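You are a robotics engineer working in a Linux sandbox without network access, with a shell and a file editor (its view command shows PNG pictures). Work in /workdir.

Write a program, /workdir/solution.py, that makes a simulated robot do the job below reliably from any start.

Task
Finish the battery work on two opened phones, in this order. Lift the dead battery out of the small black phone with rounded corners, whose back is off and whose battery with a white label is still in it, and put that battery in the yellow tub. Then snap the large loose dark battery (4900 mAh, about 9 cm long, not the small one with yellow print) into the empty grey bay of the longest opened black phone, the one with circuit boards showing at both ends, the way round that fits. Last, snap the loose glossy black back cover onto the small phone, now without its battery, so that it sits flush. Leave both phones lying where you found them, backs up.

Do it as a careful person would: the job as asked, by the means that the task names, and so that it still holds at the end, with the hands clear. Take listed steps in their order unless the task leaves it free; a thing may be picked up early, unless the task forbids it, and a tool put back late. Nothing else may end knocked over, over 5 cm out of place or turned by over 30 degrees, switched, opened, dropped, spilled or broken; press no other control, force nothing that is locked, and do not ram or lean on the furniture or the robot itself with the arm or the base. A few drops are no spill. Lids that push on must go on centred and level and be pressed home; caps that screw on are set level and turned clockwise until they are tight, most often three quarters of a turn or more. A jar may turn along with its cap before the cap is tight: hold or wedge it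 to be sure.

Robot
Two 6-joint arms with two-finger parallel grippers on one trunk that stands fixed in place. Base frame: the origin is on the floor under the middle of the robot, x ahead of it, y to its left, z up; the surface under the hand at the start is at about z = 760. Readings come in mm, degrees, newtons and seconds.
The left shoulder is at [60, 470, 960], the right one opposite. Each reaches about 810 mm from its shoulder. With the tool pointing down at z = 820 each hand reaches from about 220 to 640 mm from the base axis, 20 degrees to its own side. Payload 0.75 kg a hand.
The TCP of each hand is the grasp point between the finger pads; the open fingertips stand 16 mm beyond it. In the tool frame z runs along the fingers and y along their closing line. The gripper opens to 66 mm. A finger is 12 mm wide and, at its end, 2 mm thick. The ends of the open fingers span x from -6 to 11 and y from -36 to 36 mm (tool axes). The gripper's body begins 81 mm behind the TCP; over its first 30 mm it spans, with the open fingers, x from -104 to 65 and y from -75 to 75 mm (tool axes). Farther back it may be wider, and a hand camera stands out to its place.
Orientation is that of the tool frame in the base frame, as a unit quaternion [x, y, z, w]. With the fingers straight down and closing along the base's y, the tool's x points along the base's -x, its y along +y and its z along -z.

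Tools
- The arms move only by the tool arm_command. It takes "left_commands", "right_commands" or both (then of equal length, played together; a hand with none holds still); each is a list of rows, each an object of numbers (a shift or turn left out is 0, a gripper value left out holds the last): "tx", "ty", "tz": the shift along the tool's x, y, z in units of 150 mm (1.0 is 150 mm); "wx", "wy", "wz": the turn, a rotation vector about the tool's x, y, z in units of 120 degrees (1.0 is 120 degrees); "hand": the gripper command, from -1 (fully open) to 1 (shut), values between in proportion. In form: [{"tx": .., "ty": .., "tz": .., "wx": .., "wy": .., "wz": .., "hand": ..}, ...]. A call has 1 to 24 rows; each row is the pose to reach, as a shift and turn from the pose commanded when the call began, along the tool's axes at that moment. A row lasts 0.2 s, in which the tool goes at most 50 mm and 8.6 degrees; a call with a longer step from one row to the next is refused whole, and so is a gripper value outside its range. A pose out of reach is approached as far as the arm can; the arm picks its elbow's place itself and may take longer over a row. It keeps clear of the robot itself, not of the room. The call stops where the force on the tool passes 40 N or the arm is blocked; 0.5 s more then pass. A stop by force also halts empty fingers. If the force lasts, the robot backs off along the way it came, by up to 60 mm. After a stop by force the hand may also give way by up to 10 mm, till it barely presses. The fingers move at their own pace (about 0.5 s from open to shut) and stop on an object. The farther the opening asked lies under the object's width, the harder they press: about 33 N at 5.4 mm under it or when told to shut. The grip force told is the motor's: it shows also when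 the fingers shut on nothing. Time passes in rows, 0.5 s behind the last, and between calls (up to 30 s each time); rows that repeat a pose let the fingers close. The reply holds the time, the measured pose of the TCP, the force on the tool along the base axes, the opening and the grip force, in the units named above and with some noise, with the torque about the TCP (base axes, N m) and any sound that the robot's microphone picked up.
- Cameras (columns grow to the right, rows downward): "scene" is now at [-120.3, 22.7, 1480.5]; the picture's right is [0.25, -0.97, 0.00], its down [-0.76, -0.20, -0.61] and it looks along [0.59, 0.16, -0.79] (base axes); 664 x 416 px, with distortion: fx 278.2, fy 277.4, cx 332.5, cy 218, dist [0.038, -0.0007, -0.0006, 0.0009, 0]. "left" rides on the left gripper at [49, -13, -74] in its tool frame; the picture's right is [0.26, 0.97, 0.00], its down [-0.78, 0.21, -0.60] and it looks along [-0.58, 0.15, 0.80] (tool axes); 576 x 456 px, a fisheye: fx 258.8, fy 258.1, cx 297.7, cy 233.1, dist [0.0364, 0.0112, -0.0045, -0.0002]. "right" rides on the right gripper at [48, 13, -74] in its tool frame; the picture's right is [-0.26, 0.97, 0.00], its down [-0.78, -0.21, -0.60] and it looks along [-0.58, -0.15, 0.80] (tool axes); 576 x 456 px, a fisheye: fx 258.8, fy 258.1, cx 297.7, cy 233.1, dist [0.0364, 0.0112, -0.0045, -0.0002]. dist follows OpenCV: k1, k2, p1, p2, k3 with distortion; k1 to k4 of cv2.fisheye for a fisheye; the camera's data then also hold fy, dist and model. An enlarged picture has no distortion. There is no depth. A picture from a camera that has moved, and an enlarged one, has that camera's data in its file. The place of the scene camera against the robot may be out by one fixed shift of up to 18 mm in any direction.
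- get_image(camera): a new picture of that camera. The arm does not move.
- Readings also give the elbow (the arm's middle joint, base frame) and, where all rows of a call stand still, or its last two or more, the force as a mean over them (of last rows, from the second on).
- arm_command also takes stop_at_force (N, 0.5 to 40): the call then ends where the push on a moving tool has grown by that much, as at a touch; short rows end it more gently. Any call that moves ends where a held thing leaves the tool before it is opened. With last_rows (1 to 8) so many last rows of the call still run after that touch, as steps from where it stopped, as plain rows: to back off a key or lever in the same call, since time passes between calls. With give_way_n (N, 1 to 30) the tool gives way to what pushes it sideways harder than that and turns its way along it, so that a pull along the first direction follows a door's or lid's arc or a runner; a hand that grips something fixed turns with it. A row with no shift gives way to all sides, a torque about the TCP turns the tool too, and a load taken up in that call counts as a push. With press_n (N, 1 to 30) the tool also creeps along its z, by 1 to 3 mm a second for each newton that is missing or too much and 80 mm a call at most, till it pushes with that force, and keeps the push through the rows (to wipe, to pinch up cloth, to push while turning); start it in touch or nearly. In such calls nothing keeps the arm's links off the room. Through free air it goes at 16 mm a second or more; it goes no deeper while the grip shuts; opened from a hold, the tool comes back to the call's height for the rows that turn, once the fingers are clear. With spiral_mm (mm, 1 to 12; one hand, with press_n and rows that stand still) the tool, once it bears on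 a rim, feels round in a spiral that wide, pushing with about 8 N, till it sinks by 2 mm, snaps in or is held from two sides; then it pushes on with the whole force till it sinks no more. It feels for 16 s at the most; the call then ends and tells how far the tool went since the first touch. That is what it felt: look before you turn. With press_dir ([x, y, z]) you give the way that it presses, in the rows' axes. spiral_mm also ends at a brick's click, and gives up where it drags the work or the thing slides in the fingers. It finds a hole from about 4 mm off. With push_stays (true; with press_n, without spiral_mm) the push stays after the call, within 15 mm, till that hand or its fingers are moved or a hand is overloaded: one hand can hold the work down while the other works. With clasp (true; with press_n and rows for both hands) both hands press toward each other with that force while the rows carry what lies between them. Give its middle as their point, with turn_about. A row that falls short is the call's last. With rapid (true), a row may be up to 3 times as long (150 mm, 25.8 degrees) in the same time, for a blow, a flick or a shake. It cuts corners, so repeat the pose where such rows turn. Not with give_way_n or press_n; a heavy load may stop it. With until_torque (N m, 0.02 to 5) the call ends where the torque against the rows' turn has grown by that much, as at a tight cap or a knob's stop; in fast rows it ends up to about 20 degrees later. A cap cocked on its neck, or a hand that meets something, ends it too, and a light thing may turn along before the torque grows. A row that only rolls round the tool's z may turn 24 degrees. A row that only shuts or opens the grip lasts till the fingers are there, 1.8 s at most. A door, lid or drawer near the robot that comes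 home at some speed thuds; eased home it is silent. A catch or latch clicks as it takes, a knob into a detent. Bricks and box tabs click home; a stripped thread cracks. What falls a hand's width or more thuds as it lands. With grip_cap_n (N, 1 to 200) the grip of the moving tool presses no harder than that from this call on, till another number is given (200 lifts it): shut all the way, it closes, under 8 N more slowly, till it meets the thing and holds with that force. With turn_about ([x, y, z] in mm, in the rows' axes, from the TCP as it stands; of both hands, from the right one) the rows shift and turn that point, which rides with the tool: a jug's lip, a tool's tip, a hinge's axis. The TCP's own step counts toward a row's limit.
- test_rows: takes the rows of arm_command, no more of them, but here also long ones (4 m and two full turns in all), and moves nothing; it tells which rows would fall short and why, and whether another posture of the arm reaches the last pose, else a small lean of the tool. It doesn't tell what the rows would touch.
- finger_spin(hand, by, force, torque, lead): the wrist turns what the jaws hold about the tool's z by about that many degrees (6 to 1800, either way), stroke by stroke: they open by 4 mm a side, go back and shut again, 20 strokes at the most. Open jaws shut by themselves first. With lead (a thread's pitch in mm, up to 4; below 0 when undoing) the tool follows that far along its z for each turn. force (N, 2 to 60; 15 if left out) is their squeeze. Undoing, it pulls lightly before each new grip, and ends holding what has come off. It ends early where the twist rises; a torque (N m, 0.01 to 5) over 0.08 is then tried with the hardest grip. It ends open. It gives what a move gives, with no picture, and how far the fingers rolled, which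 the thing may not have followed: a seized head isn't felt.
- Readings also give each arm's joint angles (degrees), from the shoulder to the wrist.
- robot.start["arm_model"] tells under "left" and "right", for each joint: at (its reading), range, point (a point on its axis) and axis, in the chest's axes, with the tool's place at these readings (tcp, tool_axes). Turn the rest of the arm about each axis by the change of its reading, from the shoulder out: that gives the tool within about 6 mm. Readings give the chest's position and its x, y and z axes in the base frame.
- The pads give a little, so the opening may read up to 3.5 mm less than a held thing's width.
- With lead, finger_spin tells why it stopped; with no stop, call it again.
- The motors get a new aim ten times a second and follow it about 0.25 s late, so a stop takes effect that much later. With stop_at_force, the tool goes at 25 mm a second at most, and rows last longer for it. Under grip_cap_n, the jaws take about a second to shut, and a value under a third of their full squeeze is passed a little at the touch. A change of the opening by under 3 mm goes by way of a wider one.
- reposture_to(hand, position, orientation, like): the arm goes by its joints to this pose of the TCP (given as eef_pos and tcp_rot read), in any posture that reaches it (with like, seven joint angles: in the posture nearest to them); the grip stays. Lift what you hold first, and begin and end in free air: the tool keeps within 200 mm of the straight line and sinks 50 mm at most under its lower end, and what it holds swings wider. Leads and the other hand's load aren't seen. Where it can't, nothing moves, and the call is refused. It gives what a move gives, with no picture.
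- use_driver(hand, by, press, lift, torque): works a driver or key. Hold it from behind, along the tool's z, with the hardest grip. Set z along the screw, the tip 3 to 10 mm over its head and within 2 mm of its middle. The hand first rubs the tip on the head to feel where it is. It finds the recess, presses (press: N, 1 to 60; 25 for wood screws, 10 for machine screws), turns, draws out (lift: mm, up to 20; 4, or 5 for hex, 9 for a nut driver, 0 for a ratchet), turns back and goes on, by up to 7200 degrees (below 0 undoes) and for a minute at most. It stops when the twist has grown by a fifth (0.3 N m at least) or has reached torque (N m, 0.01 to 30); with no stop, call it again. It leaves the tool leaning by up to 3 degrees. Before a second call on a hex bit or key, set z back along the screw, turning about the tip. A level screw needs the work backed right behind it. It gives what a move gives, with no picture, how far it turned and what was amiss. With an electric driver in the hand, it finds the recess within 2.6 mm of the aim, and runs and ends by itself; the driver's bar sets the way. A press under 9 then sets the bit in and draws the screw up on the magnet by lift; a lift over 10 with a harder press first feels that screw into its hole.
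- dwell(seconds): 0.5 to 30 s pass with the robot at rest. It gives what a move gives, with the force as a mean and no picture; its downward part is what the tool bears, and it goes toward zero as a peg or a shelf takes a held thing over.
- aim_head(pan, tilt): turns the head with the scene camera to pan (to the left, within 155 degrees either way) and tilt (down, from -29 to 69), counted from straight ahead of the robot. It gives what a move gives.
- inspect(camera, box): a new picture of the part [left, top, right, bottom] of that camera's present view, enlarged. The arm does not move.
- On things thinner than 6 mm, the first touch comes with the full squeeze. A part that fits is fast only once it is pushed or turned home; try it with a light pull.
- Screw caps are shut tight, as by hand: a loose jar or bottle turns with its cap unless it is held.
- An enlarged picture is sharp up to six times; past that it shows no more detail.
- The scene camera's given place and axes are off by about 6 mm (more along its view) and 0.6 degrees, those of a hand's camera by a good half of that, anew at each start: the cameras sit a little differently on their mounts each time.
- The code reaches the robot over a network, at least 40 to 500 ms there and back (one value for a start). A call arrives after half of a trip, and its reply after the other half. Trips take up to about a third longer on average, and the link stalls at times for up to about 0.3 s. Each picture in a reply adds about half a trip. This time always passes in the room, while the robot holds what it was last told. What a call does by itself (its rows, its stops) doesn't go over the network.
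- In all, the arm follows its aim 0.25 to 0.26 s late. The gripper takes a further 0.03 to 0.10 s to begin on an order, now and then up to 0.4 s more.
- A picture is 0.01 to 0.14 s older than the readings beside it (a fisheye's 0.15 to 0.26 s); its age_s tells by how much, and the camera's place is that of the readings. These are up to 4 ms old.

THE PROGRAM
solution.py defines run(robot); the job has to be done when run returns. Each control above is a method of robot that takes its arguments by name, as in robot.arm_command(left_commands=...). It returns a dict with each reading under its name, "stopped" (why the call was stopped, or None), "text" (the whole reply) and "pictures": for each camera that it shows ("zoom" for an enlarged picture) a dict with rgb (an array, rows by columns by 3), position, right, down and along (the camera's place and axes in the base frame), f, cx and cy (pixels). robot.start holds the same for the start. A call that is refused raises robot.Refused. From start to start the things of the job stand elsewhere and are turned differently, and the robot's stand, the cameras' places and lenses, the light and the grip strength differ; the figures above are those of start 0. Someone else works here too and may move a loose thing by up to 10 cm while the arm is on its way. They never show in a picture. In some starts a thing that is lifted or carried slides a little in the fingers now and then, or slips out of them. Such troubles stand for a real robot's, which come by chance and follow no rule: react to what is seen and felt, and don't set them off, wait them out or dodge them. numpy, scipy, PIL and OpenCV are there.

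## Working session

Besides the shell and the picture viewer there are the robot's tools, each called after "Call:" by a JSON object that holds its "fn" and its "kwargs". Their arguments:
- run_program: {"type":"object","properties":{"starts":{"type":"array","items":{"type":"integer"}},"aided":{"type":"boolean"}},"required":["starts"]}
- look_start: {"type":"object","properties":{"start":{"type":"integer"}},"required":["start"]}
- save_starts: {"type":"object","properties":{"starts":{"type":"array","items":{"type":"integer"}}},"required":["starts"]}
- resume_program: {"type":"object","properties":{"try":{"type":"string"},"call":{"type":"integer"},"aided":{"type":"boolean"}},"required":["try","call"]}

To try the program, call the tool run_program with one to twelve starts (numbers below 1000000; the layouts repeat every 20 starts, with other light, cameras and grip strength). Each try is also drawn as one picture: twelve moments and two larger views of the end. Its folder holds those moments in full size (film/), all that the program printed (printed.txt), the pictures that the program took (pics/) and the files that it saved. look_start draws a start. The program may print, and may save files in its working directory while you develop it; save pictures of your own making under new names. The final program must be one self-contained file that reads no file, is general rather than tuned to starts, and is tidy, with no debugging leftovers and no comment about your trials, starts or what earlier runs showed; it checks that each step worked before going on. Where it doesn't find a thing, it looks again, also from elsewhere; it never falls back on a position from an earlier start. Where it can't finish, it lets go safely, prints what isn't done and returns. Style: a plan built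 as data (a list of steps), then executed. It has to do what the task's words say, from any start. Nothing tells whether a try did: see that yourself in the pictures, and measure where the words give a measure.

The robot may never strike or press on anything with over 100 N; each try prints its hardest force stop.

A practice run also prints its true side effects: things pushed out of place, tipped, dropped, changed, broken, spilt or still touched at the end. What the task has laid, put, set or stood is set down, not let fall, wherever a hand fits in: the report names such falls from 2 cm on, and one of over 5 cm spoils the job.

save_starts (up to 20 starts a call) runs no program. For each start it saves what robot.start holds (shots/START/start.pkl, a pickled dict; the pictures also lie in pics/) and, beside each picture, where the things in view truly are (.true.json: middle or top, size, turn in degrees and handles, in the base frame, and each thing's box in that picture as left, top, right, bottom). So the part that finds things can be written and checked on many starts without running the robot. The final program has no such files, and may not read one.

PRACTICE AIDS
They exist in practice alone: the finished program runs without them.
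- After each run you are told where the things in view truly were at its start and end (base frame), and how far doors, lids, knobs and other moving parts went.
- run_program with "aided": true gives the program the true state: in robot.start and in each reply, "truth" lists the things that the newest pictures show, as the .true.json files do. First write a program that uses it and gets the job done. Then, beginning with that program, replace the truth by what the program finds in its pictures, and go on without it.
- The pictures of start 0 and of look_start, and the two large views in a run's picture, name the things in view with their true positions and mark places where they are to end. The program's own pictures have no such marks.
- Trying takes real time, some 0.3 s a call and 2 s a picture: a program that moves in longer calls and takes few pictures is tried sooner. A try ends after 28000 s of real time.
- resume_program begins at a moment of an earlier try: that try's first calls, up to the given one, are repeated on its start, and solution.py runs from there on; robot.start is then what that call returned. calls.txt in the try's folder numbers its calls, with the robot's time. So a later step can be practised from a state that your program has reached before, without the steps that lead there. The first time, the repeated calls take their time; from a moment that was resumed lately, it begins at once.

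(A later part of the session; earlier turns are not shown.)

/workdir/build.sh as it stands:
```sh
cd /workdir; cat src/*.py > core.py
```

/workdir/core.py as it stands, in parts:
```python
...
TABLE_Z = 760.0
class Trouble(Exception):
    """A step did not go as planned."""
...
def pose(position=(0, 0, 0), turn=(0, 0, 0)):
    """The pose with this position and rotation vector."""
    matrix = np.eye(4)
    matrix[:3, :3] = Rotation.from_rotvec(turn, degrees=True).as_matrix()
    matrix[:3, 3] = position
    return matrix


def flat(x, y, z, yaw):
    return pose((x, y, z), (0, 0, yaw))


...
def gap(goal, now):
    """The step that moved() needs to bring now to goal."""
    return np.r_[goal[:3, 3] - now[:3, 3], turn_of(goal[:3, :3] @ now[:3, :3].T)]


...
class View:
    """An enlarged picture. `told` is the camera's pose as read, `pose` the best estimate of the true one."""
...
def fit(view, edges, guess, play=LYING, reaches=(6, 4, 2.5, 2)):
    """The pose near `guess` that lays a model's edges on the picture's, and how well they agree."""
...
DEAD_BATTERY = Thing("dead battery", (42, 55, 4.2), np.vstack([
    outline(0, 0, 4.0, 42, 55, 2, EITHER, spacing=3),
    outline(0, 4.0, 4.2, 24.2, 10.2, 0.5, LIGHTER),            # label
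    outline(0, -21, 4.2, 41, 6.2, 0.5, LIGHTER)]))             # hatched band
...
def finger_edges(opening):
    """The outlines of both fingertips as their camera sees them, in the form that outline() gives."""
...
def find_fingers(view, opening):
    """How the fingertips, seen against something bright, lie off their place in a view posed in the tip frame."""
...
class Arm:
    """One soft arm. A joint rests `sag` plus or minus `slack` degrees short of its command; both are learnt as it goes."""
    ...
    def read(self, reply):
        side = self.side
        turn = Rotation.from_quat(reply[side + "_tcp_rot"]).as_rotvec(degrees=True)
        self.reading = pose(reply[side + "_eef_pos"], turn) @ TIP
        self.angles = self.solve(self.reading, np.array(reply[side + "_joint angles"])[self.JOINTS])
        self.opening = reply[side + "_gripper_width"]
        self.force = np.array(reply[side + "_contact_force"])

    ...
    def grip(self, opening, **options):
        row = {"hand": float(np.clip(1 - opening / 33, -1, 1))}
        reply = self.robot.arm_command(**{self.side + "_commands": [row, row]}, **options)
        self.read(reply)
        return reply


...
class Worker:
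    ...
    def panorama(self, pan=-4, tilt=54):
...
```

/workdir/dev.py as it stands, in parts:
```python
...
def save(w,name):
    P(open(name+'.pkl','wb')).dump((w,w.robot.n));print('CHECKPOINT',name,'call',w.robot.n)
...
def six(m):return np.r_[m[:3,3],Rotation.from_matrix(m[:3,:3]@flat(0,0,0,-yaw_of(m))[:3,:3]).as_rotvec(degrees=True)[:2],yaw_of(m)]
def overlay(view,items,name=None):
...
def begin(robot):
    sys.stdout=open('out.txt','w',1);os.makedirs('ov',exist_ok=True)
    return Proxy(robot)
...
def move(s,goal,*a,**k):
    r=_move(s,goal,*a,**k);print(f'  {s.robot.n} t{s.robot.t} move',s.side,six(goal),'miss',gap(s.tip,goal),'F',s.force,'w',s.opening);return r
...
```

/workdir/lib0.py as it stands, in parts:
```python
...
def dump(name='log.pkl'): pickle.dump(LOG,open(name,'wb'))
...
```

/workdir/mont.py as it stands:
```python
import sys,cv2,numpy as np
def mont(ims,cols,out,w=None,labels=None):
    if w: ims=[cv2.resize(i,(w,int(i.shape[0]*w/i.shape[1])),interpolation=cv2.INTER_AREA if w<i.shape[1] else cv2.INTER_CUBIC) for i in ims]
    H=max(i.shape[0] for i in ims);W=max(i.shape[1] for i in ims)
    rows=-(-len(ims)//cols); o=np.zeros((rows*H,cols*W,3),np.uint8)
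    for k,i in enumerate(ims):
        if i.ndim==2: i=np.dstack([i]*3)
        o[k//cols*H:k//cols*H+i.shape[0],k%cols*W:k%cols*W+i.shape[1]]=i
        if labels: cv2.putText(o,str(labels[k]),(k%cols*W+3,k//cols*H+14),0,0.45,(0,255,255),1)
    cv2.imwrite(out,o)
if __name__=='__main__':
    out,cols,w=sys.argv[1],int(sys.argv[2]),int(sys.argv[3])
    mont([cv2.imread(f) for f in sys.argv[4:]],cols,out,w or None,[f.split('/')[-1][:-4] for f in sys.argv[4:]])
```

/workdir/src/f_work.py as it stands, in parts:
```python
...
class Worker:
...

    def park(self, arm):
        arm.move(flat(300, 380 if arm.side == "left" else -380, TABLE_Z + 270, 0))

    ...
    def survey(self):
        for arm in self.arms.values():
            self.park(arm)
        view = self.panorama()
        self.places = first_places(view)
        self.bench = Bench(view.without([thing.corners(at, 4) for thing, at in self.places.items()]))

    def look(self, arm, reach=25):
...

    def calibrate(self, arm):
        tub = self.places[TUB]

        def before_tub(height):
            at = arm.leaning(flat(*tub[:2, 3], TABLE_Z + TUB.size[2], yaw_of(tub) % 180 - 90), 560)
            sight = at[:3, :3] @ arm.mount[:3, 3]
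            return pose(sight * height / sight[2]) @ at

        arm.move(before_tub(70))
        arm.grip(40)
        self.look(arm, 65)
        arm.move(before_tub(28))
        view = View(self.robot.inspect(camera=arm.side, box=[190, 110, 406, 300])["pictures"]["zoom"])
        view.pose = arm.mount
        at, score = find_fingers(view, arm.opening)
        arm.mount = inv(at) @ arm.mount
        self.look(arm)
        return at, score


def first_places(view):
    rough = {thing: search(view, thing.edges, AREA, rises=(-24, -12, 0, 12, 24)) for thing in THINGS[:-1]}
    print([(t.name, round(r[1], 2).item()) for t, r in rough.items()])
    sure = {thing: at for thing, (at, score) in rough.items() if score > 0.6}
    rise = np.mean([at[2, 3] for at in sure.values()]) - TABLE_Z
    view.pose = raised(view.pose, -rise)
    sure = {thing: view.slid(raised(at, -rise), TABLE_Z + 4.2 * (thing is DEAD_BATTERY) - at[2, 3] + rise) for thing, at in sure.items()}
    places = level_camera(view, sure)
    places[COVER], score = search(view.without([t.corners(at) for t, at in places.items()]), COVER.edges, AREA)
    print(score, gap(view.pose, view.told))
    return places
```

```bash
cd /workdir && for d in $(ls -d runs/* | tail -2); do echo $d; grep -v TRUE $d/out.txt; done
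```

```text
runs/010_start0
  1 t3.5 move left [ 300.  380. 1030.    0.    0.    0.] miss [-0.57 -0.6   0.6  -0.69 -0.11  0.11] F [ 0.3  1.3 -0.7] w 65.9
  2 t7.4 move right [ 300. -380. 1030.    0.    0.    0.] miss [-1.9  -0.78  1.39  1.15 -0.34  0.11] F [3.2 0.3 4.2] w 65.9
[('yellow tub', 0.84), ('dead battery', 0.95), ('long phone', 0.87), ('small phone', 0.73), ('large battery', 1.0)]
0.8794321116982045 [  0.     0.   -17.03  -0.45  -0.11   0.  ]
yellow tub [421.69  19.98 760.     0.    -0.    90.45]
dead battery [448.67 159.6  764.2   -0.     0.   -89.72]
long phone [ 464.32 -179.96  760.      0.     -0.   -156.27]
small phone [460.56 160.14 760.     0.    -0.   -89.58]
large battery [ 312.91 -140.94  760.     -0.     -0.      0.43]
back cover [320.07 178.72 760.     0.     0.     0.53]
  11 t24.2 move right [371.49  14.76 890.    11.99  -9.01  -0.5 ] miss [-3.29  2.72 -8.92 -1.35 -0.   -0.09] F [-2.4 -3.1 -1.2] w 65.9
  13 look right tip [365.5   34.48 880.33  11.04 -11.28   1.13] derr [-2.8  16.9  -0.95  0.13 -2.58  1.53] area 41136 cpu 0.2
  14 t28.7 move right [402.06  18.3  848.    11.2   -8.4   -0.38] miss [-2.36 -1.88 -1.06 -0.69  0.27  0.25] F [-3.2 -5.   0.6] w 40.2
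  16 look right tip [400.87  15.68 848.76  10.59  -7.94   0.12] derr [ 1.17 -0.74  1.82  0.01  0.09  0.16] area 13716 cpu 0.1
cal [0.9  0.21 2.24 0.24 0.06 0.22] 0.5121700236516202 [-1.63 16.16  0.86  0.15 -2.49  1.68] [ 0.05 -0.32  0.35  0.06  0.3   0.04] [0.17 0.72 0.31 0.09 0.31 0.08]
  17 t34.7 move right [ 300. -380. 1030.    0.    0.    0.] miss [-3.45 -1.56  0.32  0.83  0.5  -0.02] F [3.6 1.7 2.5] w 40.2
  18 t39.5 move left [378.77  16.32 890.    -5.45  -4.4    0.66] miss [-2.18  0.48 -6.5   1.24  0.12 -0.18] F [-3.2  5.2 -1.1] w 65.9
  20 look left tip [381.16  20.61 876.27  -3.1   -8.89  -4.24] derr [ 3.94  4.54 -7.23  1.76 -4.82 -4.41] area 27220 cpu 0.2
  21 t43.7 move left [403.69  19.26 848.    -7.    -5.66   0.79] miss [-1.18  2.03 -0.59  0.52  0.12 -0.02] F [-9.9 12.5 -2.7] w 40.2
  23 look left tip [396.04  19.49 856.86  -6.91  -5.54  -0.45] derr [-6.46 -1.8   9.46 -0.36 -0.18 -1.19] area 15229 cpu 0.1
cal [-4.3  -3.88 11.25 -0.71 -0.13 -1.03] 0.42347289444033287 [-2.52  2.74  2.23  1.4  -4.99 -5.6 ] [-0.06 -0.35  0.01  0.12 -0.16 -0.08] [0.18 0.94 0.42 0.17 0.31 0.24]
CHECKPOINT cal call 23
runs/010_start5
  1 t4.2 move left [ 300.  380. 1030.    0.    0.    0.] miss [-2.7   1.41  1.79 -1.03 -0.34  0.  ] F [-0.7  0.8  0.3] w 66.0
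  2 t7.7 move right [ 300. -380. 1030.    0.    0.    0.] miss [ 1.66 -0.24 -0.71  0.57 -0.23  0.11] F [-1.3 -1.5 -0.3] w 66.0
[('yellow tub', 0.72), ('dead battery', 0.95), ('long phone', 0.71), ('small phone', 0.91), ('large battery', 0.98)]
0.8635313966440222 [ 0.    0.    1.5  -0.05 -0.2  -0.  ]
yellow tub [373.04 -95.48 760.     0.     0.    90.15]
dead battery [400.71  44.42 764.2   -0.    -0.   -89.88]
long phone [ 401.73 -342.6   760.      0.      0.     95.4 ]
small phone [412.54  44.45 760.    -0.     0.   -89.82]
large battery [ 263.45 -255.76  760.      0.      0.      0.17]
back cover [272.26  63.84 760.    -0.     0.     0.26]
  11 t22.1 move right [336.3  -84.94 890.     0.     0.     0.15] miss [-3.16  1.33 -4.59 -1.38  0.23  0.31] F [0.5 1.5 0.1] w 66.0
  13 look right tip [340.27 -89.03 888.55  -1.27   1.99  -3.6 ] derr [ 6.7  -6.    3.14 -0.19  1.8  -3.94] area 34480 cpu 0.3
  14 t26.3 move right [358.34 -91.27 848.     0.     0.     0.15] miss [-1.05 -4.18 -0.41 -0.52  0.44 -0.3 ] F [ 3.1  2.8 -0.9] w 40.0
  16 look right tip [352.43 -98.23 845.19  -0.38   0.51  -0.38] derr [-4.86 -2.78 -2.4   0.14  0.07 -0.23] area 27170 cpu 0.2
cal [-4.89 -2.88 -2.76 -0.04  0.12  0.03] 0.9966341015484286 [ 1.84 -8.78  0.74 -0.05  1.87 -4.17] [ 0.02 -0.64  0.34  0.14  0.12  0.12] [0.04 0.9  0.12 0.07 0.3  0.24]
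  17 t31.1 move right [ 300. -380. 1030.    0.    0.    0.] miss [-4.18 -0.48 -1.72  0.53  0.13  0.07] F [-4.3 -0.9 -6. ] w 40.0
  18 t36.5 move left [315.48 -78.25 890.   -21.63 -12.55   2.46] miss [-6.35 -3.81 -9.25  1.36 -0.1  -0.22] F [-2.9  5.3 -0.3] w 66.0
  20 look left tip [312.8  -80.88 876.04 -19.24 -12.02   1.8 ] derr [ 2.71  2.28 -5.35  1.46  0.64  0.07] area 21348 cpu 0.3
  21 t40.7 move left [350.49 -89.09 848.   -20.78 -12.01   2.28] miss [ 0.67  2.99 -0.97  0.74  0.11  0.17] F [ 0.4 -0.6  0.6] w 40.0
  23 look left tip [352.34 -90.48 849.03 -20.26 -12.2    2.31] derr [ 1.18 -4.37  2.   -0.24 -0.29 -0.04] area 17396 cpu 0.1
cal [ 1.42 -4.6   0.36 -0.24 -0.35 -0.11] 0.9994937120858716 [ 3.88 -2.1  -3.35  1.22  0.35  0.02] [-0.08 -0.22  0.56  0.37 -0.5  -0.31] [0.03 0.69 0.27 0.15 0.39 0.19]
CHECKPOINT cal call 23
```

```bash
cd /workdir && cat > solution.py <<'E'
import sys; sys.path.insert(0,'/workdir')
from dev import *
def run(robot):
    robot=begin(robot)
    try:
        w=Worker(robot)
        for side in('right','left'):
            arm=w.arms[side];arm.grip(40)
            for lean in(10,18,26):
                dev_move(arm,pose((300,380 if side=='left' else -380,1030),(0,-lean,0)))
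                view=View(robot.inspect(camera=side,box=[190,110,406,300])['pictures']['zoom']);view.pose=arm.mount
                at,sc=find_fingers(view,arm.opening);print('cal',side,lean,six(at),round(sc,2));overlay(view,[(finger_edges(arm.opening),at)],f'ov/{side}{lean}.png')
        w.panorama()
    finally: pickle.dump((robot.pics,robot.truth),open('pics.pkl','wb'))
import dev
dev_move=dev._move
E
```

```text
(no output)
```

Call:
{"fn": "run_program", "kwargs": {"starts": [0,5,7,9], "aided": true}}

```text
start 0: the program ran to its end; ended at 24 s after 22 calls; force stops 0; side effects: none; picture: runs/011_start0/film.png
truly, at the start (base frame, mm): black smartphone middle [460.0, 150.0, 762.0], turned -90.0 degrees; old phone battery middle [448.0, 150.0, 766.0], turned -90.0 degrees; yellow dead cell tub middle [420.0, 10.0, 790.0], turned -90.0 degrees; opened smartphone middle [461.0, -190.0, 764.0], turned -157.0 degrees; large phone battery middle [310.0, -150.0, 762.0], turned 0.0 degrees; black back cover middle [320.0, 170.0, 763.0], turned 0.0 degrees; white phone frame middle [627.0, -219.0, 764.0], turned -63.0 degrees; steel screw tray middle [575.0, 220.0, 766.0], turned -86.0 degrees; white tablet middle [689.0, -24.0, 773.0], turned -95.0 degrees; black tablet middle [702.0, -34.0, 764.0], turned -93.0 degrees
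truly, at the end (base frame, mm): black smartphone middle [460.0, 150.0, 762.0], turned -90.0 degrees; old phone battery middle [448.0, 150.0, 766.0], turned -90.0 degrees; yellow dead cell tub middle [420.0, 10.0, 790.0], turned -90.0 degrees; opened smartphone middle [461.0, -190.0, 764.0], turned -157.0 degrees; black back cover middle [320.0, 170.0, 763.0], turned 0.0 degrees; large phone battery middle [310.0, -150.0, 762.0], turned 0.0 degrees; red socket switch middle [600.0, 403.0, 798.0], turned to -12.0 degrees (shut -12.0, open 12.0); steel screw tray middle [575.0, 220.0, 766.0], turned -86.0 degrees
truly, parts that move: red socket switch turns from -12 (shut) to 12 (open) degrees: -12 at the start, -12 to -12 on the way, -12 at the end

start 5: the program ran to its end; ended at 21 s after 22 calls; force stops 0; side effects: none; picture: runs/011_start5/film.png
truly, at the start (base frame, mm): black smartphone middle [410.0, 50.0, 762.0], turned -90.0 degrees; old phone battery middle [398.0, 50.0, 766.0], turned -90.0 degrees; yellow dead cell tub middle [370.0, -90.0, 790.0], turned -90.0 degrees; opened smartphone middle [398.0, -337.0, 764.0], turned 95.0 degrees; black back cover middle [270.0, 70.0, 763.0], turned 0.0 degrees; steel screw tray middle [525.0, 120.0, 766.0], turned -86.0 degrees; large phone battery middle [260.0, -250.0, 762.0], turned 0.0 degrees; red socket switch middle [550.0, 303.0, 798.0], turned to -12.0 degrees (shut -12.0, open 12.0); white tablet middle [639.0, -125.0, 773.0], turned -95.0 degrees; black tablet middle [652.0, -135.0, 764.0], turned -93.0 degrees
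truly, at the end (base frame, mm): black smartphone middle [410.0, 50.0, 762.0], turned -90.0 degrees; old phone battery middle [398.0, 50.0, 766.0], turned -90.0 degrees; yellow dead cell tub middle [370.0, -90.0, 790.0], turned -90.0 degrees; opened smartphone middle [398.0, -337.0, 764.0], turned 95.0 degrees; large phone battery middle [260.0, -250.0, 762.0], turned 0.0 degrees; red socket switch middle [550.0, 303.0, 798.0], turned to -12.0 degrees (shut -12.0, open 12.0); white phone frame middle [577.0, -320.0, 764.0], turned -63.0 degrees; black back cover middle [270.0, 70.0, 763.0], turned 0.0 degrees; main circuit board middle [590.0, -469.0, 761.0], turned -91.0 degrees; steel screw tray middle [525.0, 120.0, 766.0], turned -86.0 degrees; toothbrush middle [630.0, -500.0, 768.0], turned 86.0 degrees
truly, parts that move: red socket switch turns from -12 (shut) to 12 (open) degrees: -12 at the start, -12 to -12 on the way, -12 at the end

start 7: the program ran to its end; ended at 20 s after 22 calls; force stops 0; side effects: none; picture: runs/011_start7/film.png
truly, at the start (base frame, mm): black smartphone middle [410.0, 100.0, 762.0], turned -90.0 degrees; old phone battery middle [398.0, 100.0, 766.0], turned -90.0 degrees; yellow dead cell tub middle [370.0, -40.0, 790.0], turned -90.0 degrees; opened smartphone middle [348.0, -303.0, 764.0], turned 13.0 degrees; black back cover middle [270.0, 120.0, 763.0], turned 0.0 degrees; steel screw tray middle [525.0, 170.0, 766.0], turned -86.0 degrees; large phone battery middle [260.0, -200.0, 762.0], turned 0.0 degrees; red socket switch middle [550.0, 353.0, 798.0], turned to -12.0 degrees (shut -12.0, open 12.0); white tablet middle [639.0, -74.0, 773.0], turned -95.0 degrees; black tablet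 middle [652.0, -84.0, 764.0], turned -93.0 degrees; white phone frame middle [577.0, -269.0, 764.0], turned -63.0 degrees
truly, at the end (base frame, mm): black smartphone middle [410.0, 100.0, 762.0], turned -90.0 degrees; old phone battery middle [398.0, 100.0, 766.0], turned -90.0 degrees; yellow dead cell tub middle [370.0, -40.0, 790.0], turned -90.0 degrees; opened smartphone middle [348.0, -303.0, 764.0], turned 13.0 degrees; large phone battery middle [260.0, -200.0, 762.0], turned 0.0 degrees; red socket switch middle [550.0, 353.0, 798.0], turned to -12.0 degrees (shut -12.0, open 12.0); black back cover middle [270.0, 120.0, 763.0], turned 0.0 degrees; main circuit board middle [591.0, -418.0, 761.0], turned -91.0 degrees; white phone frame middle [577.0, -269.0, 764.0], turned -63.0 degrees; steel screw tray middle [525.0, 170.0, 766.0], turned -86.0 degrees; toothbrush middle [630.0, -450.0, 768.0], turned 86.0 degrees
truly, parts that move: red socket switch turns from -12 (shut) to 12 (open) degrees: -12 at the start, -12 to -12 on the way, -12 at the end

start 9: the program ran to its end; ended at 23 s after 22 calls; force stops 0; side effects: none; picture: runs/011_start9/film.png
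truly, at the start (base frame, mm): black smartphone middle [460.0, 100.0, 762.0], turned -90.0 degrees; old phone battery middle [448.0, 100.0, 766.0], turned -90.0 degrees; yellow dead cell tub middle [420.0, -40.0, 790.0], turned -90.0 degrees; opened smartphone middle [430.0, -311.0, 764.0], turned -163.0 degrees; black back cover middle [320.0, 120.0, 763.0], turned 0.0 degrees; large phone battery middle [310.0, -200.0, 762.0], turned 0.0 degrees; steel screw tray middle [575.0, 170.0, 766.0], turned -86.0 degrees; white phone frame middle [627.0, -270.0, 764.0], turned -63.0 degrees; red socket switch middle [600.0, 353.0, 798.0], turned to -12.0 degrees (shut -12.0, open 12.0)
truly, at the end (base frame, mm): black smartphone middle [460.0, 100.0, 762.0], turned -90.0 degrees; old phone battery middle [448.0, 100.0, 766.0], turned -90.0 degrees; yellow dead cell tub middle [420.0, -40.0, 790.0], turned -90.0 degrees; opened smartphone middle [430.0, -311.0, 764.0], turned -163.0 degrees; large phone battery middle [310.0, -200.0, 762.0], turned 0.0 degrees; black back cover middle [320.0, 120.0, 763.0], turned 0.0 degrees; red socket switch middle [600.0, 353.0, 798.0], turned to -12.0 degrees (shut -12.0, open 12.0); steel screw tray middle [575.0, 170.0, 766.0], turned -86.0 degrees
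truly, parts that move: red socket switch turns from -12 (shut) to 12 (open) degrees: -12 at the start, -12 to -12 on the way, -12 at the end
```

```bash
cd /workdir && for d in $(ls -d runs/011*); do echo $d; grep -v TRUE $d/out.txt; done; python3 mont.py v/a.png 6 280 runs/011*/ov/*.png
```

```text
runs/011_start0
cal right 10 [0.91 0.19 2.24 0.18 0.11 0.18] 1.0
cal right 18 [0.9  0.19 2.22 0.06 0.21 0.12] 0.96
cal right 26 [0.91 0.2  2.22 0.16 0.16 0.17] 0.9
cal left 10 [-2.22 -4.6   5.86 -0.36 -0.04  0.23] 0.96
cal left 18 [-2.23 -4.59  5.86 -0.47 -0.    0.14] 0.97
cal left 26 [-2.23 -4.59  5.84 -0.37  0.04  0.22] 0.95
runs/011_start5
cal right 10 [-4.94 -2.88 -2.82 -0.16  0.33 -0.11] 0.73
cal right 18 [-4.92 -2.86 -2.65  0.06  0.13  0.07] 0.99
cal right 26 [-4.87 -2.89 -2.79 -0.07  0.07  0.03] 0.92
cal left 10 [ 1.41 -4.6   0.41 -0.25 -0.34 -0.12] 1.0
cal left 18 [ 1.41 -4.6   0.43 -0.27 -0.39 -0.12] 1.0
cal left 26 [ 1.41 -4.6   0.4  -0.24 -0.34 -0.11] 1.0
runs/011_start7
cal right 10 [-5.48  4.64  5.29 -0.24 -0.23  0.31] 0.97
cal right 18 [-5.5   4.65  5.35 -0.26 -0.23  0.3 ] 0.95
cal right 26 [-5.47  4.65  5.29 -0.23 -0.26  0.3 ] 0.91
cal left 10 [-1.09  1.63 -2.72 -0.1  -0.16  0.01] 0.98
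cal left 18 [-1.11  1.62 -2.68 -0.1  -0.03  0.04] 1.0
cal left 26 [-1.1   1.62 -2.72 -0.13 -0.08  0.03] 1.0
runs/011_start9
cal right 10 [-2.35  1.   -1.01 -0.19 -0.34  0.2 ] 0.58
cal right 18 [-2.4   0.99 -0.93 -0.05 -0.02  0.37] 0.99
cal right 26 [-2.39  0.99 -0.94 -0.08 -0.03  0.36] 0.96
cal left 10 [ 1.59  2.52 -1.09  0.43 -0.22 -0.43] 0.36
cal left 18 [ 1.58  2.51 -2.2   0.34 -0.15 -0.24] 1.0
cal left 26 [ 1.54  2.5  -2.15  0.22 -0.09 -0.29] 1.0
```

View /workdir/v/a.png

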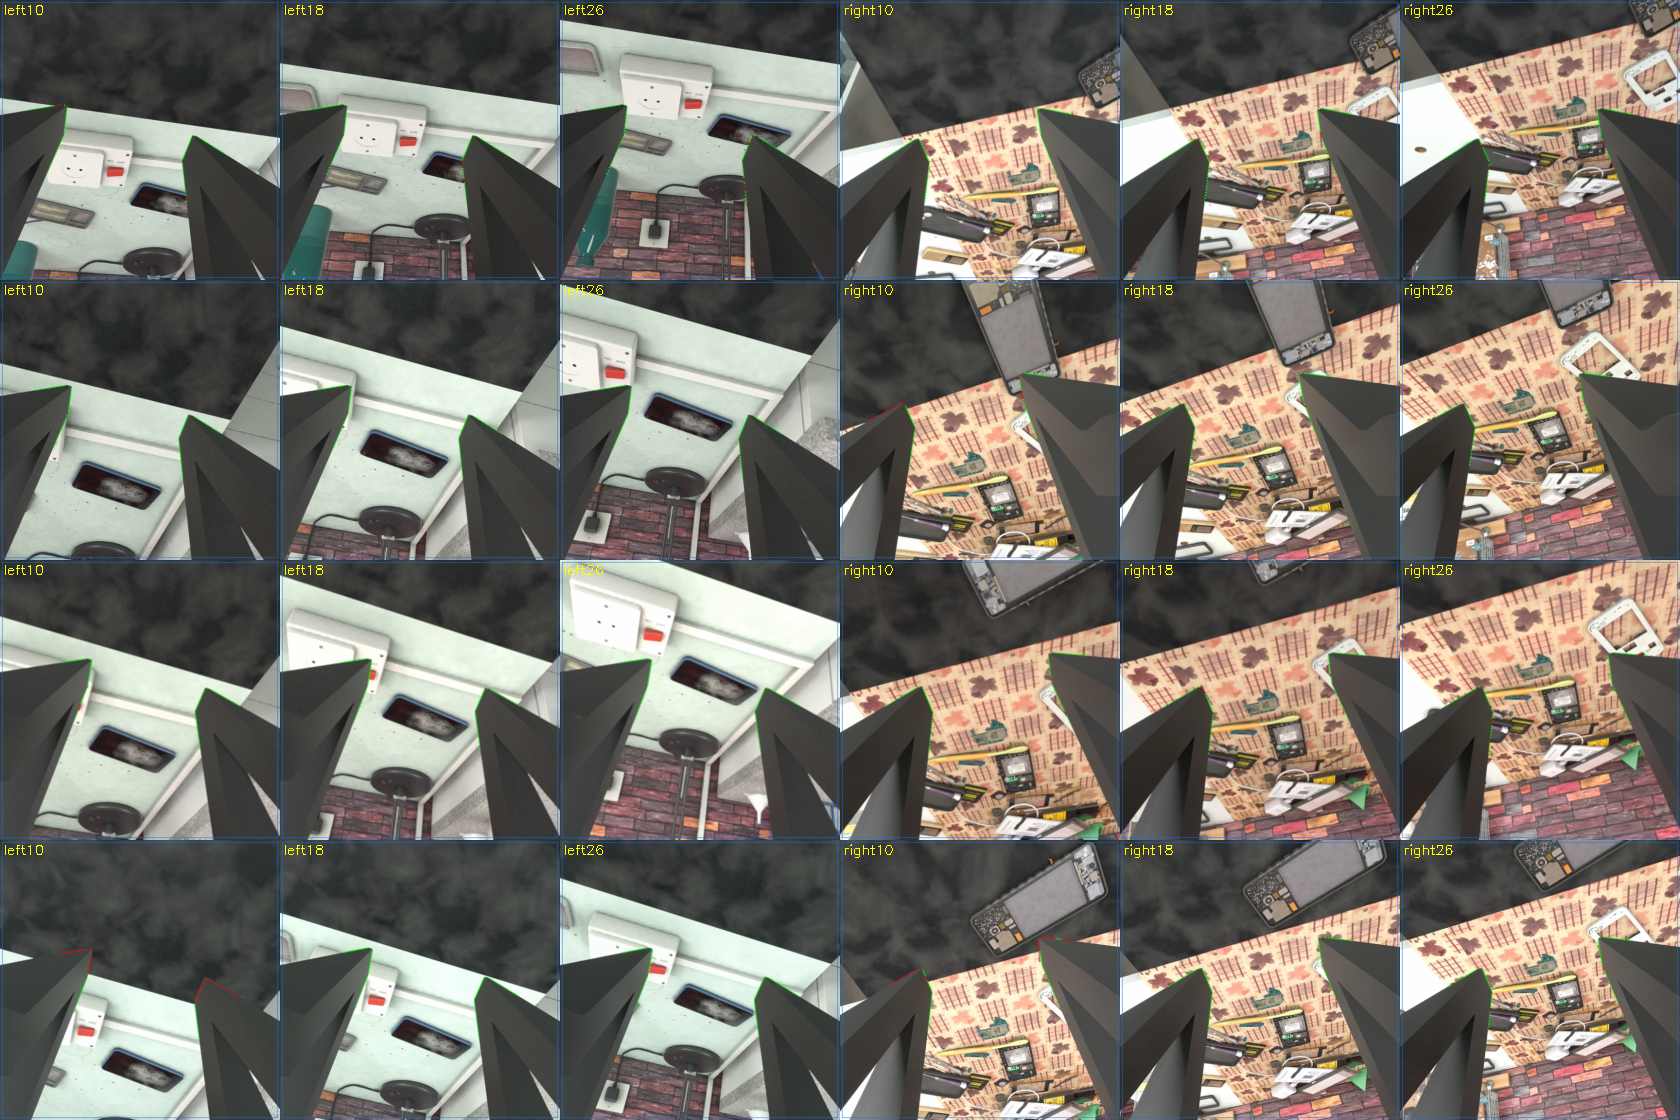

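```bash
cd /workdir && python3 - <<'E'
s=open('src/f_work.py').read()
old=s[s.index("    def calibrate"):s.index("def first_places")]
new='''    def calibrate(self, arm):
        arm.grip(40)
        for lean in (21, 28, 15, 36):
            self.park(arm, lean)
            view = View(self.robot.inspect(camera=arm.side, box=[190, 110, 406, 300])["pictures"]["zoom"])
            view.pose = arm.mount
            at, score = find_fingers(view, arm.opening)
            if score > 0.8:
                arm.mount = inv(at) @ arm.mount
                return
        raise Trouble(f"the {arm.side} camera does not see its fingertips")


'''
s=s.replace(old,new)
s=s.replace('''    def park(self, arm):
        arm.move(flat(300, 380 if arm.side == "left" else -380, TABLE_Z + 270, 0))''','''    def park(self, arm, lean=0):
        arm.move(pose((330, 390 if arm.side == "left" else -390, TABLE_Z + 280), (0, -lean, 0)))''')
s=s.replace("            self.park(arm)\n","            self.calibrate(arm)\n")
open('src/f_work.py','w').write(s)
s=open('dev.py').read()
s+='''
_learn=Arm.learn
def learn(s,leads,ways,travel):
    if getattr(Arm,'verbose',0):print('        ways',ways,'lead',leads,'travel',travel,'sag',s.sag,'slack',s.slack)
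    _learn(s,leads,ways,travel)
Arm.learn=learn
'''
open('dev.py','w').write(s)
E
sh build.sh; cat > solution.py <<'E'
import sys; sys.path.insert(0,'/workdir')
from dev import *
def run(robot):
    robot=begin(robot)
    w=Worker(robot);w.survey();arm=w.arms['left'];Arm.verbose=1
    th=DEAD_BATTERY
    def see():
        v=w.look(arm,60 if not arm.error.any() else 25);at,sc=fit(v,th.edges,w.places[th]);print('   fit',gap(at,w.places[th]),sc);w.places[th]=at;overlay(v,[(th.edges,at)],f'ov/{robot.n}.png')
    G=lambda h:w.places[th]@flat(0,0,h,90)
    arm.grip(54);arm.move(G(100));see()
    save(w,'a')
    for h in(20,10,20,10):
        for i in range(4):
            arm.move(G(h))
            if i==0:see()
E
```

```text
(no output)
```

Call:
{"fn": "run_program", "kwargs": {"starts": [5], "aided": true}}

```text
start 5: the program ran to its end; ended at 58 s after 37 calls; force stops 0; side effects: none; picture: runs/012_start5/film.png
truly, at the start (base frame, mm): black smartphone middle [410.0, 50.0, 762.0], turned -90.0 degrees; old phone battery middle [398.0, 50.0, 766.0], turned -90.0 degrees; yellow dead cell tub middle [370.0, -90.0, 790.0], turned -90.0 degrees; opened smartphone middle [398.0, -337.0, 764.0], turned 95.0 degrees; black back cover middle [270.0, 70.0, 763.0], turned 0.0 degrees; steel screw tray middle [525.0, 120.0, 766.0], turned -86.0 degrees; large phone battery middle [260.0, -250.0, 762.0], turned 0.0 degrees; red socket switch middle [550.0, 303.0, 798.0], turned to -12.0 degrees (shut -12.0, open 12.0); white tablet middle [639.0, -125.0, 773.0], turned -95.0 degrees; black tablet middle [652.0, -135.0, 764.0], turned -93.0 degrees
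truly, at the end (base frame, mm): black smartphone middle [410.0, 50.0, 762.0], turned -90.0 degrees; old phone battery middle [398.0, 50.0, 766.0], turned -90.0 degrees; yellow dead cell tub middle [370.0, -90.0, 790.0], turned -90.0 degrees; opened smartphone middle [398.0, -337.0, 764.0], turned 95.0 degrees; black back cover middle [270.0, 70.0, 763.0], turned 0.0 degrees; steel screw tray middle [525.0, 120.0, 766.0], turned -86.0 degrees; white tablet middle [639.0, -125.0, 773.0], turned -95.0 degrees; black tablet middle [652.0, -135.0, 764.0], turned -93.0 degrees; large phone battery middle [260.0, -250.0, 762.0], turned 0.0 degrees; purple wire middle [774.0, 56.0, 762.0]; stripped donor phone middle [750.0, 200.0, 763.0], turned -15.0 degrees; white phone frame middle [577.0, -320.0, 764.0], turned -63.0 degrees; main circuit board middle [590.0, -469.0, 761.0], turned -91.0 degrees; toothbrush middle [630.0, -500.0, 768.0], turned 86.0 degrees
truly, parts that move: red socket switch turns from -12 (shut) to 12 (open) degrees: -12 at the start, -12 to -12 on the way, -12 at the end
```

```bash
cd /workdir && d=$(ls -d runs/* | tail -1); echo $d; cat $d/out.txt
```

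```text
runs/012_start5
  2 t5.2 move left [ 330.  390. 1040.    0.  -21.    0.] miss [-2.41  0.98  0.19 -1.15 -0.32 -0.1 ] F [-1.2 -0.8  1. ] w 40.0
  5 t10.0 move right [ 330. -390. 1040.    0.  -21.    0.] miss [-1.01  0.66  0.69  0.56 -0.32  0.1 ] F [-2.4 -2.8 -0.8] w 40.0
[('yellow tub', 0.72), ('dead battery', 0.94), ('long phone', 0.71), ('small phone', 0.9), ('large battery', 1.0)]
0.8425442687483455 [ 0.    0.    1.08 -0.07 -0.22 -0.  ]
        ways [ 1.  1. -1.  1.  1.  1.] lead [ 0.25  1.01 -0.16 -0.19 -0.27  0.2 ] travel [ 30.74  74.27 -65.76   7.41  12.66  29.68] sag [ 0.93  0.93 -0.73  0.    0.58  1.05] slack [0.17 1.05 0.42 0.12 0.28 0.22]
  16 t25.8 move left [400.76  44.06 864.2    0.    -0.     0.19] miss [-8.02 -4.79 -4.06  0.69  0.92  0.27] F [-14.   18.8  -3. ] w 54.0
  17 look left tip [395.38  37.   859.4    1.88   1.38   0.46] derr [ 2.64 -2.27 -0.75  1.2   0.46 -0.03] area 20310 cpu 0.2
   fit [-0.2   0.14 -0.    0.    0.   -0.09] 0.8945054378994496
CHECKPOINT a call 17
        ways [-1.  1.  1.  1. -1. -1.] lead [-0.16  0.62  0.86 -0.07 -0.74 -0.05] travel [ -0.71   3.05   9.54   0.01 -14.79  -1.36] sag [ 0.16  0.15  0.14 -0.3  -0.43  0.09] slack [0.09 0.86 0.31 0.11 0.17 0.11]
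  18 t28.9 move left [400.56  44.2  784.2    0.    -0.     0.1 ] miss [-1.   -1.55 -1.76  0.17  0.01 -0.25] F [-13.5  16.3  -1. ] w 54.0
  19 look left tip [399.66  42.72 782.19   0.07   0.12  -0.17] derr [ 0.09  0.08 -0.24 -0.1   0.11 -0.02] area 8681 cpu 0.1
   fit [ 0.07  0.02 -0.    0.    0.    0.08] 0.8582397922780389
        ways [-1. -1.  1. -1. -1.  1.] lead [-0.12 -1.37  0.75 -0.29 -0.48  0.11] travel [-0.19 -0.03  0.47 -0.08 -0.35  0.3 ] sag [ 0.04 -0.16  0.35 -0.2  -0.51  0.08] slack [0.2  0.84 0.5  0.11 0.23 0.12]
  20 t31.0 move left [400.64  44.22 784.2    0.    -0.     0.18] miss [-0.18  0.82 -4.01  0.18  0.11  0.11] F [ 3.6 -1.2 -0.3] w 54.0
        ways [ 1. -1. -1.  1.  1. -1.] lead [ 0.08 -1.61 -0.96 -0.12  0.82 -0.07] travel [ 0.19 -0.14  0.71  0.06 -0.82 -0.07] sag [ 0.05 -0.35  0.32 -0.19 -0.44  0.04] slack [0.19 1.03 0.48 0.1  0.17 0.09]
  21 t32.8 move left [400.64  44.22 784.2    0.    -0.     0.18] miss [-2.14  0.06 -6.11 -0.05 -0.   -0.12] F [ 12.5 -16.2  -1.7] w 54.0
        ways [-1. -1. -1. -1.  1. -1.] lead [-0.1  -1.6  -0.5  -0.42  0.39  0.15] travel [-0.2  -0.13 -1.15  0.1   1.35 -0.23] sag [-0.02 -0.41 -0.02 -0.2   0.03  0.03] slack [0.12 1.08 0.81 0.09 0.62 0.09]
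  22 t34.6 move left [400.64  44.22 784.2    0.    -0.     0.18] miss [ 0.32 -0.54  0.59 -0.05  0.11 -0.12] F [ 3.4 -5.8 -0.2] w 54.0
        ways [ 1.  1.  1. -1. -1.  1.] lead [ 0.12  0.66  0.94 -0.39 -0.7   0.28] travel [ 0.03  0.82  0.48 -0.09 -1.37  0.06] sag [-0.01 -0.44  0.07 -0.24 -0.04  0.08] slack [0.12 1.1  0.74 0.12 0.56 0.06]
  23 t36.7 move left [400.64  44.22 774.2    0.    -0.     0.18] miss [ 0.26 -0.34  0.59 -0.05 -0.   -0.12] F [-12.3  15.2   0.3] w 54.0
  24 look left tip [400.6   43.96 774.64  -0.01  -0.     0.1 ] derr [-0.29  0.07 -0.14  0.04 -0.    0.03] area 8299 cpu 0.1
   fit [-0.03 -0.   -0.   -0.    0.   -0.08] 0.8665149729551399
        ways [-0.  0.  1. -0. -1. -0.] lead [-0.01 -0.35  0.63 -0.27 -0.64  0.13] travel [-0.01 -0.08  0.32  0.02 -0.08 -0.02] sag [-0.   -0.44  0.1  -0.24 -0.07  0.12] slack [0.12 1.1  0.76 0.13 0.58 0.09]
  25 t38.8 move left [400.61  44.22 774.2    0.    -0.     0.1 ] miss [-0.84  0.77 -0.35  0.1   0.11 -0.  ] F [-7.3  9.7 -1.7] w 54.0
        ways [-0.  1. -1. -1.  0.  0.] lead [-0.04  0.35  0.04 -0.28 -0.39 -0.07] travel [ 0.03  0.39 -0.95 -0.12  0.33  0.19] sag [-0.   -0.44  0.06 -0.24 -0.06  0.12] slack [0.12 1.1  0.73 0.13 0.58 0.09]
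  26 t40.4 move left [400.61  44.22 774.2    0.    -0.     0.1 ] miss [ 1.23 -1.57  0.54 -0.01 -0.12  0.11] F [  9.8 -12.7  -0.7] w 54.0
        ways [-1. -1.  1.  1. -1. -1.] lead [-0.07 -1.75  0.29 -0.23 -0.13  0.14] travel [-0.09 -0.13  1.27  0.22 -0.84 -0.3 ] sag [-0.   -0.51  0.23 -0.22 -0.06  0.12] slack [0.12 1.05 0.61 0.12 0.58 0.09]
  27 t42.1 move left [400.61  44.22 774.2    0.    -0.     0.1 ] miss [-1.17  1.57 -4.35  0.1   0.23 -0.  ] F [ 2.9 -2.  -3.8] w 54.0
        ways [ 1. -1. -1. -1.  1.  1.] lead [ 0.16 -1.84 -0.73 -0.38  0.92  0.29] travel [ 0.02 -0.9  -0.55 -0.1   1.38  0.07] sag [ 0.01 -0.56  0.1  -0.26  0.06  0.15] slack [0.11 1.08 0.55 0.09 0.53 0.08]
  28 t44.1 move left [400.61  44.22 784.2    0.    -0.     0.1 ] miss [-0.44  0.97 -3.25  0.1   0.11 -0.  ] F [  7.9 -11.   -2.9] w 54.0
  29 look left tip [400.39  45.22 781.44   0.19   0.24   0.07] derr [ 0.22  0.04  0.49  0.09  0.12 -0.02] area 9019 cpu 0.1
   fit [ 0.02  0.02 -0.    0.    0.    0.04] 0.8566694649016542
        ways [ 1. -1.  0. -1. -0.  1.] lead [ 0.25 -1.74  0.01 -0.24  0.07  0.38] travel [-0.04 -0.26  0.03 -0.2   0.08  0.04] sag [ 0.02 -0.61  0.03 -0.27  0.16  0.17] slack [0.12 1.1  0.59 0.1  0.59 0.09]
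  30 t46.2 move left [400.62  44.24 784.2    0.     0.     0.14] miss [ 0.73  1.38 -0.47  0.19  0.01 -0.07] F [ 6.2 -6.1 -2.6] w 54.0
        ways [ 1. -1. -1.  1. -1.  1.] lead [ 0.15 -1.6   0.07 -0.14 -0.82  0.33] travel [ 0.13 -0.15 -0.65  0.12  0.3   0.09] sag [ 0.04 -0.61  0.03 -0.24  0.16  0.2 ] slack [0.13 1.1  0.59 0.09 0.59 0.1 ]
  31 t47.9 move left [400.62  44.24 784.2    0.     0.     0.14] miss [ 1.39 -2.05  4.12 -0.26 -0.22 -0.07] F [ 3.1 -4.4 -1.2] w 54.0
        ways [-1.  1.  1.  0. -1.  1.] lead [-0.15  0.56  0.79 -0.18 -0.77  0.06] travel [ 0.04  0.06  0.54 -0.04 -0.19  0.28] sag [ 0.04 -0.59  0.18 -0.24  0.07  0.2 ] slack [0.13 1.1  0.52 0.09 0.63 0.1 ]
  32 t49.7 move left [400.62  44.24 784.2    0.     0.     0.14] miss [-0.37 -0.16  0.93  0.08  0.    0.16] F [-1.7  2.5 -2.4] w 54.0
        ways [-1.  1.  1.  1. -1. -1.] lead [-0.08  0.69  1.06 -0.12 -1.35 -0.07] travel [-0.1   0.81  0.03  0.02 -0.68 -0.11] sag [ 0.03 -0.58  0.2  -0.24  0.02  0.16] slack [0.14 1.1  0.53 0.09 0.65 0.09]
  33 t52.0 move left [400.62  44.24 774.2    0.     0.     0.14] miss [0.2  0.47 3.13 0.2  0.12 0.16] F [-4.   4.8 -0.3] w 54.0
  34 look left tip [400.64  44.49 777.25   0.06   0.1    0.43] derr [-0.18 -0.23 -0.08 -0.13 -0.02  0.13] area 8673 cpu 0.1
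   fit [ 0.04 -0.05 -0.    0.    0.    0.  ] 0.8863892045421361
        ways [ 1.  1.  1. -1. -1. -1.] lead [ 0.05  0.83  0.55 -0.09 -0.84 -0.15] travel [ 0.15  0.01  0.43 -0.28 -0.49 -0.08] sag [ 0.03 -0.54  0.27 -0.23 -0.12  0.12] slack [0.13 1.12 0.57 0.09 0.7  0.11]
  35 t54.1 move left [400.66  44.19 774.2    0.     0.     0.14] miss [-0.86  0.54  0.94  0.18 -0.12 -0.05] F [-11.2  11.9  -1.9] w 54.0
        ways [-1.  1. -1.  1. -1. -1.] lead [-0.23  0.67 -0.07  0.18 -0.68 -0.23] travel [ 0.    0.23 -0.54 -0.06 -0.17  0.02] sag [ 0.01 -0.5   0.21 -0.18 -0.12  0.09] slack [0.12 1.15 0.54 0.06 0.7  0.13]
  36 t55.7 move left [400.66  44.19 774.2    0.     0.     0.14] miss [ 1.24 -1.75  1.43 -0.17 -0.47 -0.06] F [ 10.1 -12.4  -1.6] w 54.0
        ways [-1.  0.  1.  1.  1. -1.] lead [-0.16 -0.45  0.83 -0.03 -0.03 -0.05] travel [-0.11 -0.03  0.21  0.3   0.77 -0.23] sag [-0.01 -0.49  0.27 -0.12 -0.1   0.05] slack [0.13 1.15 0.51 0.1  0.69 0.14]
  37 t57.7 move left [400.66  44.19 774.2    0.     0.     0.14] miss [-1.29  1.41  0.66  0.41  0.34 -0.05] F [-10.7  14.3  -2.2] w 54.0
```

```bash
cd /workdir && cat runs/008_start0/out.txt | sed 's/  */ /g'; sed -n 1,30p runs/006_start0/solution.py
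```

```text
rep 1.5 [454.4 152.3 854.6] [0.6 1.1 0.1] [38.7 37.6 73.2 0.2 70.4 38.7]
dwell 2.8 [455.6 152.2 853.8] [0.6 0.9 0.1] [38.7 37.8 73.1 0.1 70.2 38.7]
dwell 4.0 [455.9 152. 853.9] [0.6 0.9 0.1] [38.7 37.8 73.1 0.1 70.2 38.7]
dwell 5.2 [456.1 151.9 853.9] [0.6 0.8 0.1] [38.7 37.8 73. 0.1 70.2 38.7]
dwell 6.4 [456.3 151.7 854.1] [0.6 0.8 0.1] [38.7 37.9 73. 0.1 70.2 38.7]
dwell 7.7 [456.5 151.6 854. ] [0.6 0.8 0.1] [38.7 37.9 72.9 0.1 70.2 38.7]
dwell 16.4 [457. 151.6 853.1] [0.5 0.7 0.1] [38.7 38. 72.8 0.1 70.1 38.7]
zero 17.3 [457.1 151.6 853. ] [0.5 0.7 0.1] [38.7 38. 72.8 0.1 70.1 38.7]
zero 18.2 [457.1 151.6 853. ] [0.5 0.7 0.1] [38.7 38. 72.8 0.1 70.1 38.7]
zero 19.2 [457.1 151.6 852.9] [0.5 0.7 0.1] [38.7 38.1 72.8 0.1 70.1 38.7]
zero 20.1 [457.2 151.6 852.8] [0.5 0.7 0.1] [38.7 38.1 72.8 0.1 70.1 38.7]
zero 21.0 [457.2 151.6 852.7] [0.5 0.7 0.1] [38.7 38.1 72.8 0.1 70.1 38.7]
tiny 22.0 [457.2 151.6 852.6] [0.5 0.7 0.1] [38.7 38.1 72.8 0.1 70.1 38.7]
tiny 22.9 [457.3 151.6 852.8] [0.5 0.7 0.1] [38.7 38.1 72.8 0.1 70.1 38.7]
tiny 23.8 [457.3 151.6 852.8] [0.5 0.7 0.1] [38.7 38.1 72.8 0.1 70.1 38.7]
tiny 24.8 [457.3 151.7 852.7] [0.6 0.8 0.1] [38.7 38.1 72.8 0.1 70.1 38.7]
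tiny 25.7 [457.4 151.7 852.6] [0.6 0.8 0.1] [38.7 38.1 72.8 0.1 70.1 38.7]
tiny 26.6 [457.4 151.8 852.5] [0.6 0.8 0.1] [38.7 38.1 72.8 0.1 70.1 38.7]
tiny 27.5 [457.3 151.9 852.3] [0.6 0.8 0.1] [38.7 38.2 72.8 0.1 70.1 38.7]
tiny 28.5 [457.2 151.6 852.2] [ 0.5 0.8 -0.3] [38.7 38.2 72.8 0.2 70. 38.2]
tiny 29.4 [457.3 151.8 852. ] [ 0.5 0.8 -0.3] [38.6 38.2 72.8 0.2 70. 38.1]
tiny 30.3 [457.6 152.3 851.6] [ 0.5 0.9 -0.3] [38.5 38.2 72.8 0.2 70. 38. ]
y5 31.3 [456.7 156.4 847.7] [ 0.8 1.3 -0.5] [38.2 38.2 73.7 0.2 69.6 37.7]
y5 32.2 [457.1 156.2 848.2] [ 0.8 1.1 -0.5] [38.3 38.2 73.5 0.1 69.7 37.8]
y5 33.1 [457. 156.6 848.1] [ 0.8 1.1 -0.3] [38.2 38.2 73.6 0.1 69.7 37.8]
y5 34.1 [456.7 156. 848.3] [ 0.8 1.3 -0.3] [38.3 38.2 73.5 0.1 69.7 37.9]
y5 35.0 [456.6 157.4 846.9] [ 0.9 1.3 -0.3] [38.2 38.2 73.8 0.1 69.6 37.8]
y5 35.9 [456.4 155.7 848.1] [ 0.8 1.1 -0.5] [38.4 38.2 73.5 0.1 69.7 37.9]
y5 36.9 [456.9 156.1 848.2] [ 0.8 1.1 -0.3] [38.3 38.2 73.5 0.1 69.7 37.9]
y5 37.8 [457.2 156.4 848.3] [ 0.8 1.1 -0.3] [38.3 38.2 73.5 0.1 69.7 37.8]
x5 38.8 [454.3 155. 846.9] [ 0.9 1.3 -0.5] [38.6 38.2 73.9 0.1 69.6 38.1]
x5 39.7 [455.9 153. 849.5] [ 0.7 1. -0.3] [38.6 38.2 73.3 0.1 69.8 38.2]
x5 40.6 [454. 153.7 847.7] [ 0.9 1.3 -0.5] [38.7 38.2 73.7 0.1 69.7 38.2]
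x5 41.6 [454.8 153.1 848.6] [ 0.8 1.1 -0.5] [38.7 38.2 73.5 0.1 69.8 38.2]
x5 42.5 [453.4 153.3 847.3] [ 0.9 1.3 -0.5] [38.8 38.2 73.7 0.1 69.7 38.3]
x5 43.4 [455.1 152.7 849.3] [ 0.8 1.1 -0.3] [38.7 38.2 73.3 0.1 69.9 38.3]
x5 44.4 [452.8 154.4 846.2] [ 1. 1.4 -0.5] [38.7 38.2 74. 0.1 69.6 38.3]
x5 45.3 [454. 153.6 847.4] [ 0.9 1.1 -0.5] [38.7 38.2 73.7 0.1 69.6 38.3]
x5slow 47.6 [453. 153.8 847. ] [ 1. 1.3 -0.3] [38.8 38.2 73.8 0.1 69.7 38.3]
x5slow 50.0 [455.6 152.6 849.3] [ 0.7 1. -0.3] [38.7 38.2 73.3 0.1 69.8 38.3]
x5slow 52.3 [453.9 154. 847.6] [ 0.9 1.3 -0.3] [38.7 38.2 73.8 0.1 69.6 38.3]
x5slow 54.6 [455.6 153.6 849.1] [ 0.8 1.1 -0.3] [38.6 38.2 73.4 0.1 69.8 38.2]
x5slow 57.0 [453.5 154.5 846.6] [ 1. 1.3 -0.5] [38.7 38.2 73.9 0.1 69.6 38.2]
x5slow 59.3 [455. 152.9 848.5] [ 0.8 1. -0.5] [38.7 38.2 73.5 0.1 69.7 38.2]
x5slow 61.6 [453.5 153.8 847.1] [ 1. 1.3 -0.5] [38.8 38.2 73.8 0.1 69.7 38.3]
x5slow 64.0 [454.6 152.7 849. ] [ 0.8 1.1 -0.5] [38.8 38.2 73.4 0.1 69.8 38.3]
dwell 65.2 [454.9 152.6 849.2] [ 0.8 1. -0.5] [38.8 38.2 73.3 0.1 69.8 38.3]
dwell 66.4 [455.1 152.5 849.4] [ 0.8 1. -0.5] [38.8 38.2 73.3 0.1 69.8 38.3]
dwell 67.7 [455.5 152.3 849.4] [ 0.7 1. -0.5] [38.8 38.2 73.3 0.1 69.8 38.3]
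dwell 68.9 [455.7 152.3 849.6] [ 0.7 1. -0.5] [38.7 38.2 73.2 0.1 69.8 38.3]
left hand would fall short: row 1 (row 1: joint 2 at its end (1 is at the shoulder); short by 646.0 mm and 0.0 degrees; no clear posture reaches the last pose from here)
import sys; sys.path.insert(0,'/workdir')
from vis0 import *
import io,contextlib
def run(robot):
  t0=time.time();rng=np.random.default_rng(0);out=[]
  with contextlib.redirect_stdout(io.StringIO()):
    for side,p in(('left',[460,150,840]),('right',[270,-200,840])):
        A=Arm(robot,side);K=Kin(robot.start,side);A.go(p,DOWN)
        rq=lambda:K.ik(A.p,A.R,np.array(A.r[side+'_joint angles'])[K.idx])
        q0=rq();mid=np.array([0,-.6,.1,0,-.15,0]);half=np.array([.2,1.1,.6,.3,.4,.3])
        for i in range(180):
            q=rq();n=(1,3,10)[i%3]
            sg=np.where(np.abs(q-q0)>.7,np.sign(q0-q),rng.choice([-1,1],6));a=mid+sg*(half*rng.uniform(.3,1.2,6)+rng.uniform(0,.3,6))
            P=[K.fk(q+a)]*n+[K.fk(q+mid)]
            r=robot.arm_command(**{side+'_commands':[A.row(*x) for x in P]});A.cp,A.cR=P[-1];A.take(r)
            out.append(np.r_[side=='right',n,a,rq()-q])
    np.save('pulse.npy',out)
  print(time.time()-t0)
```

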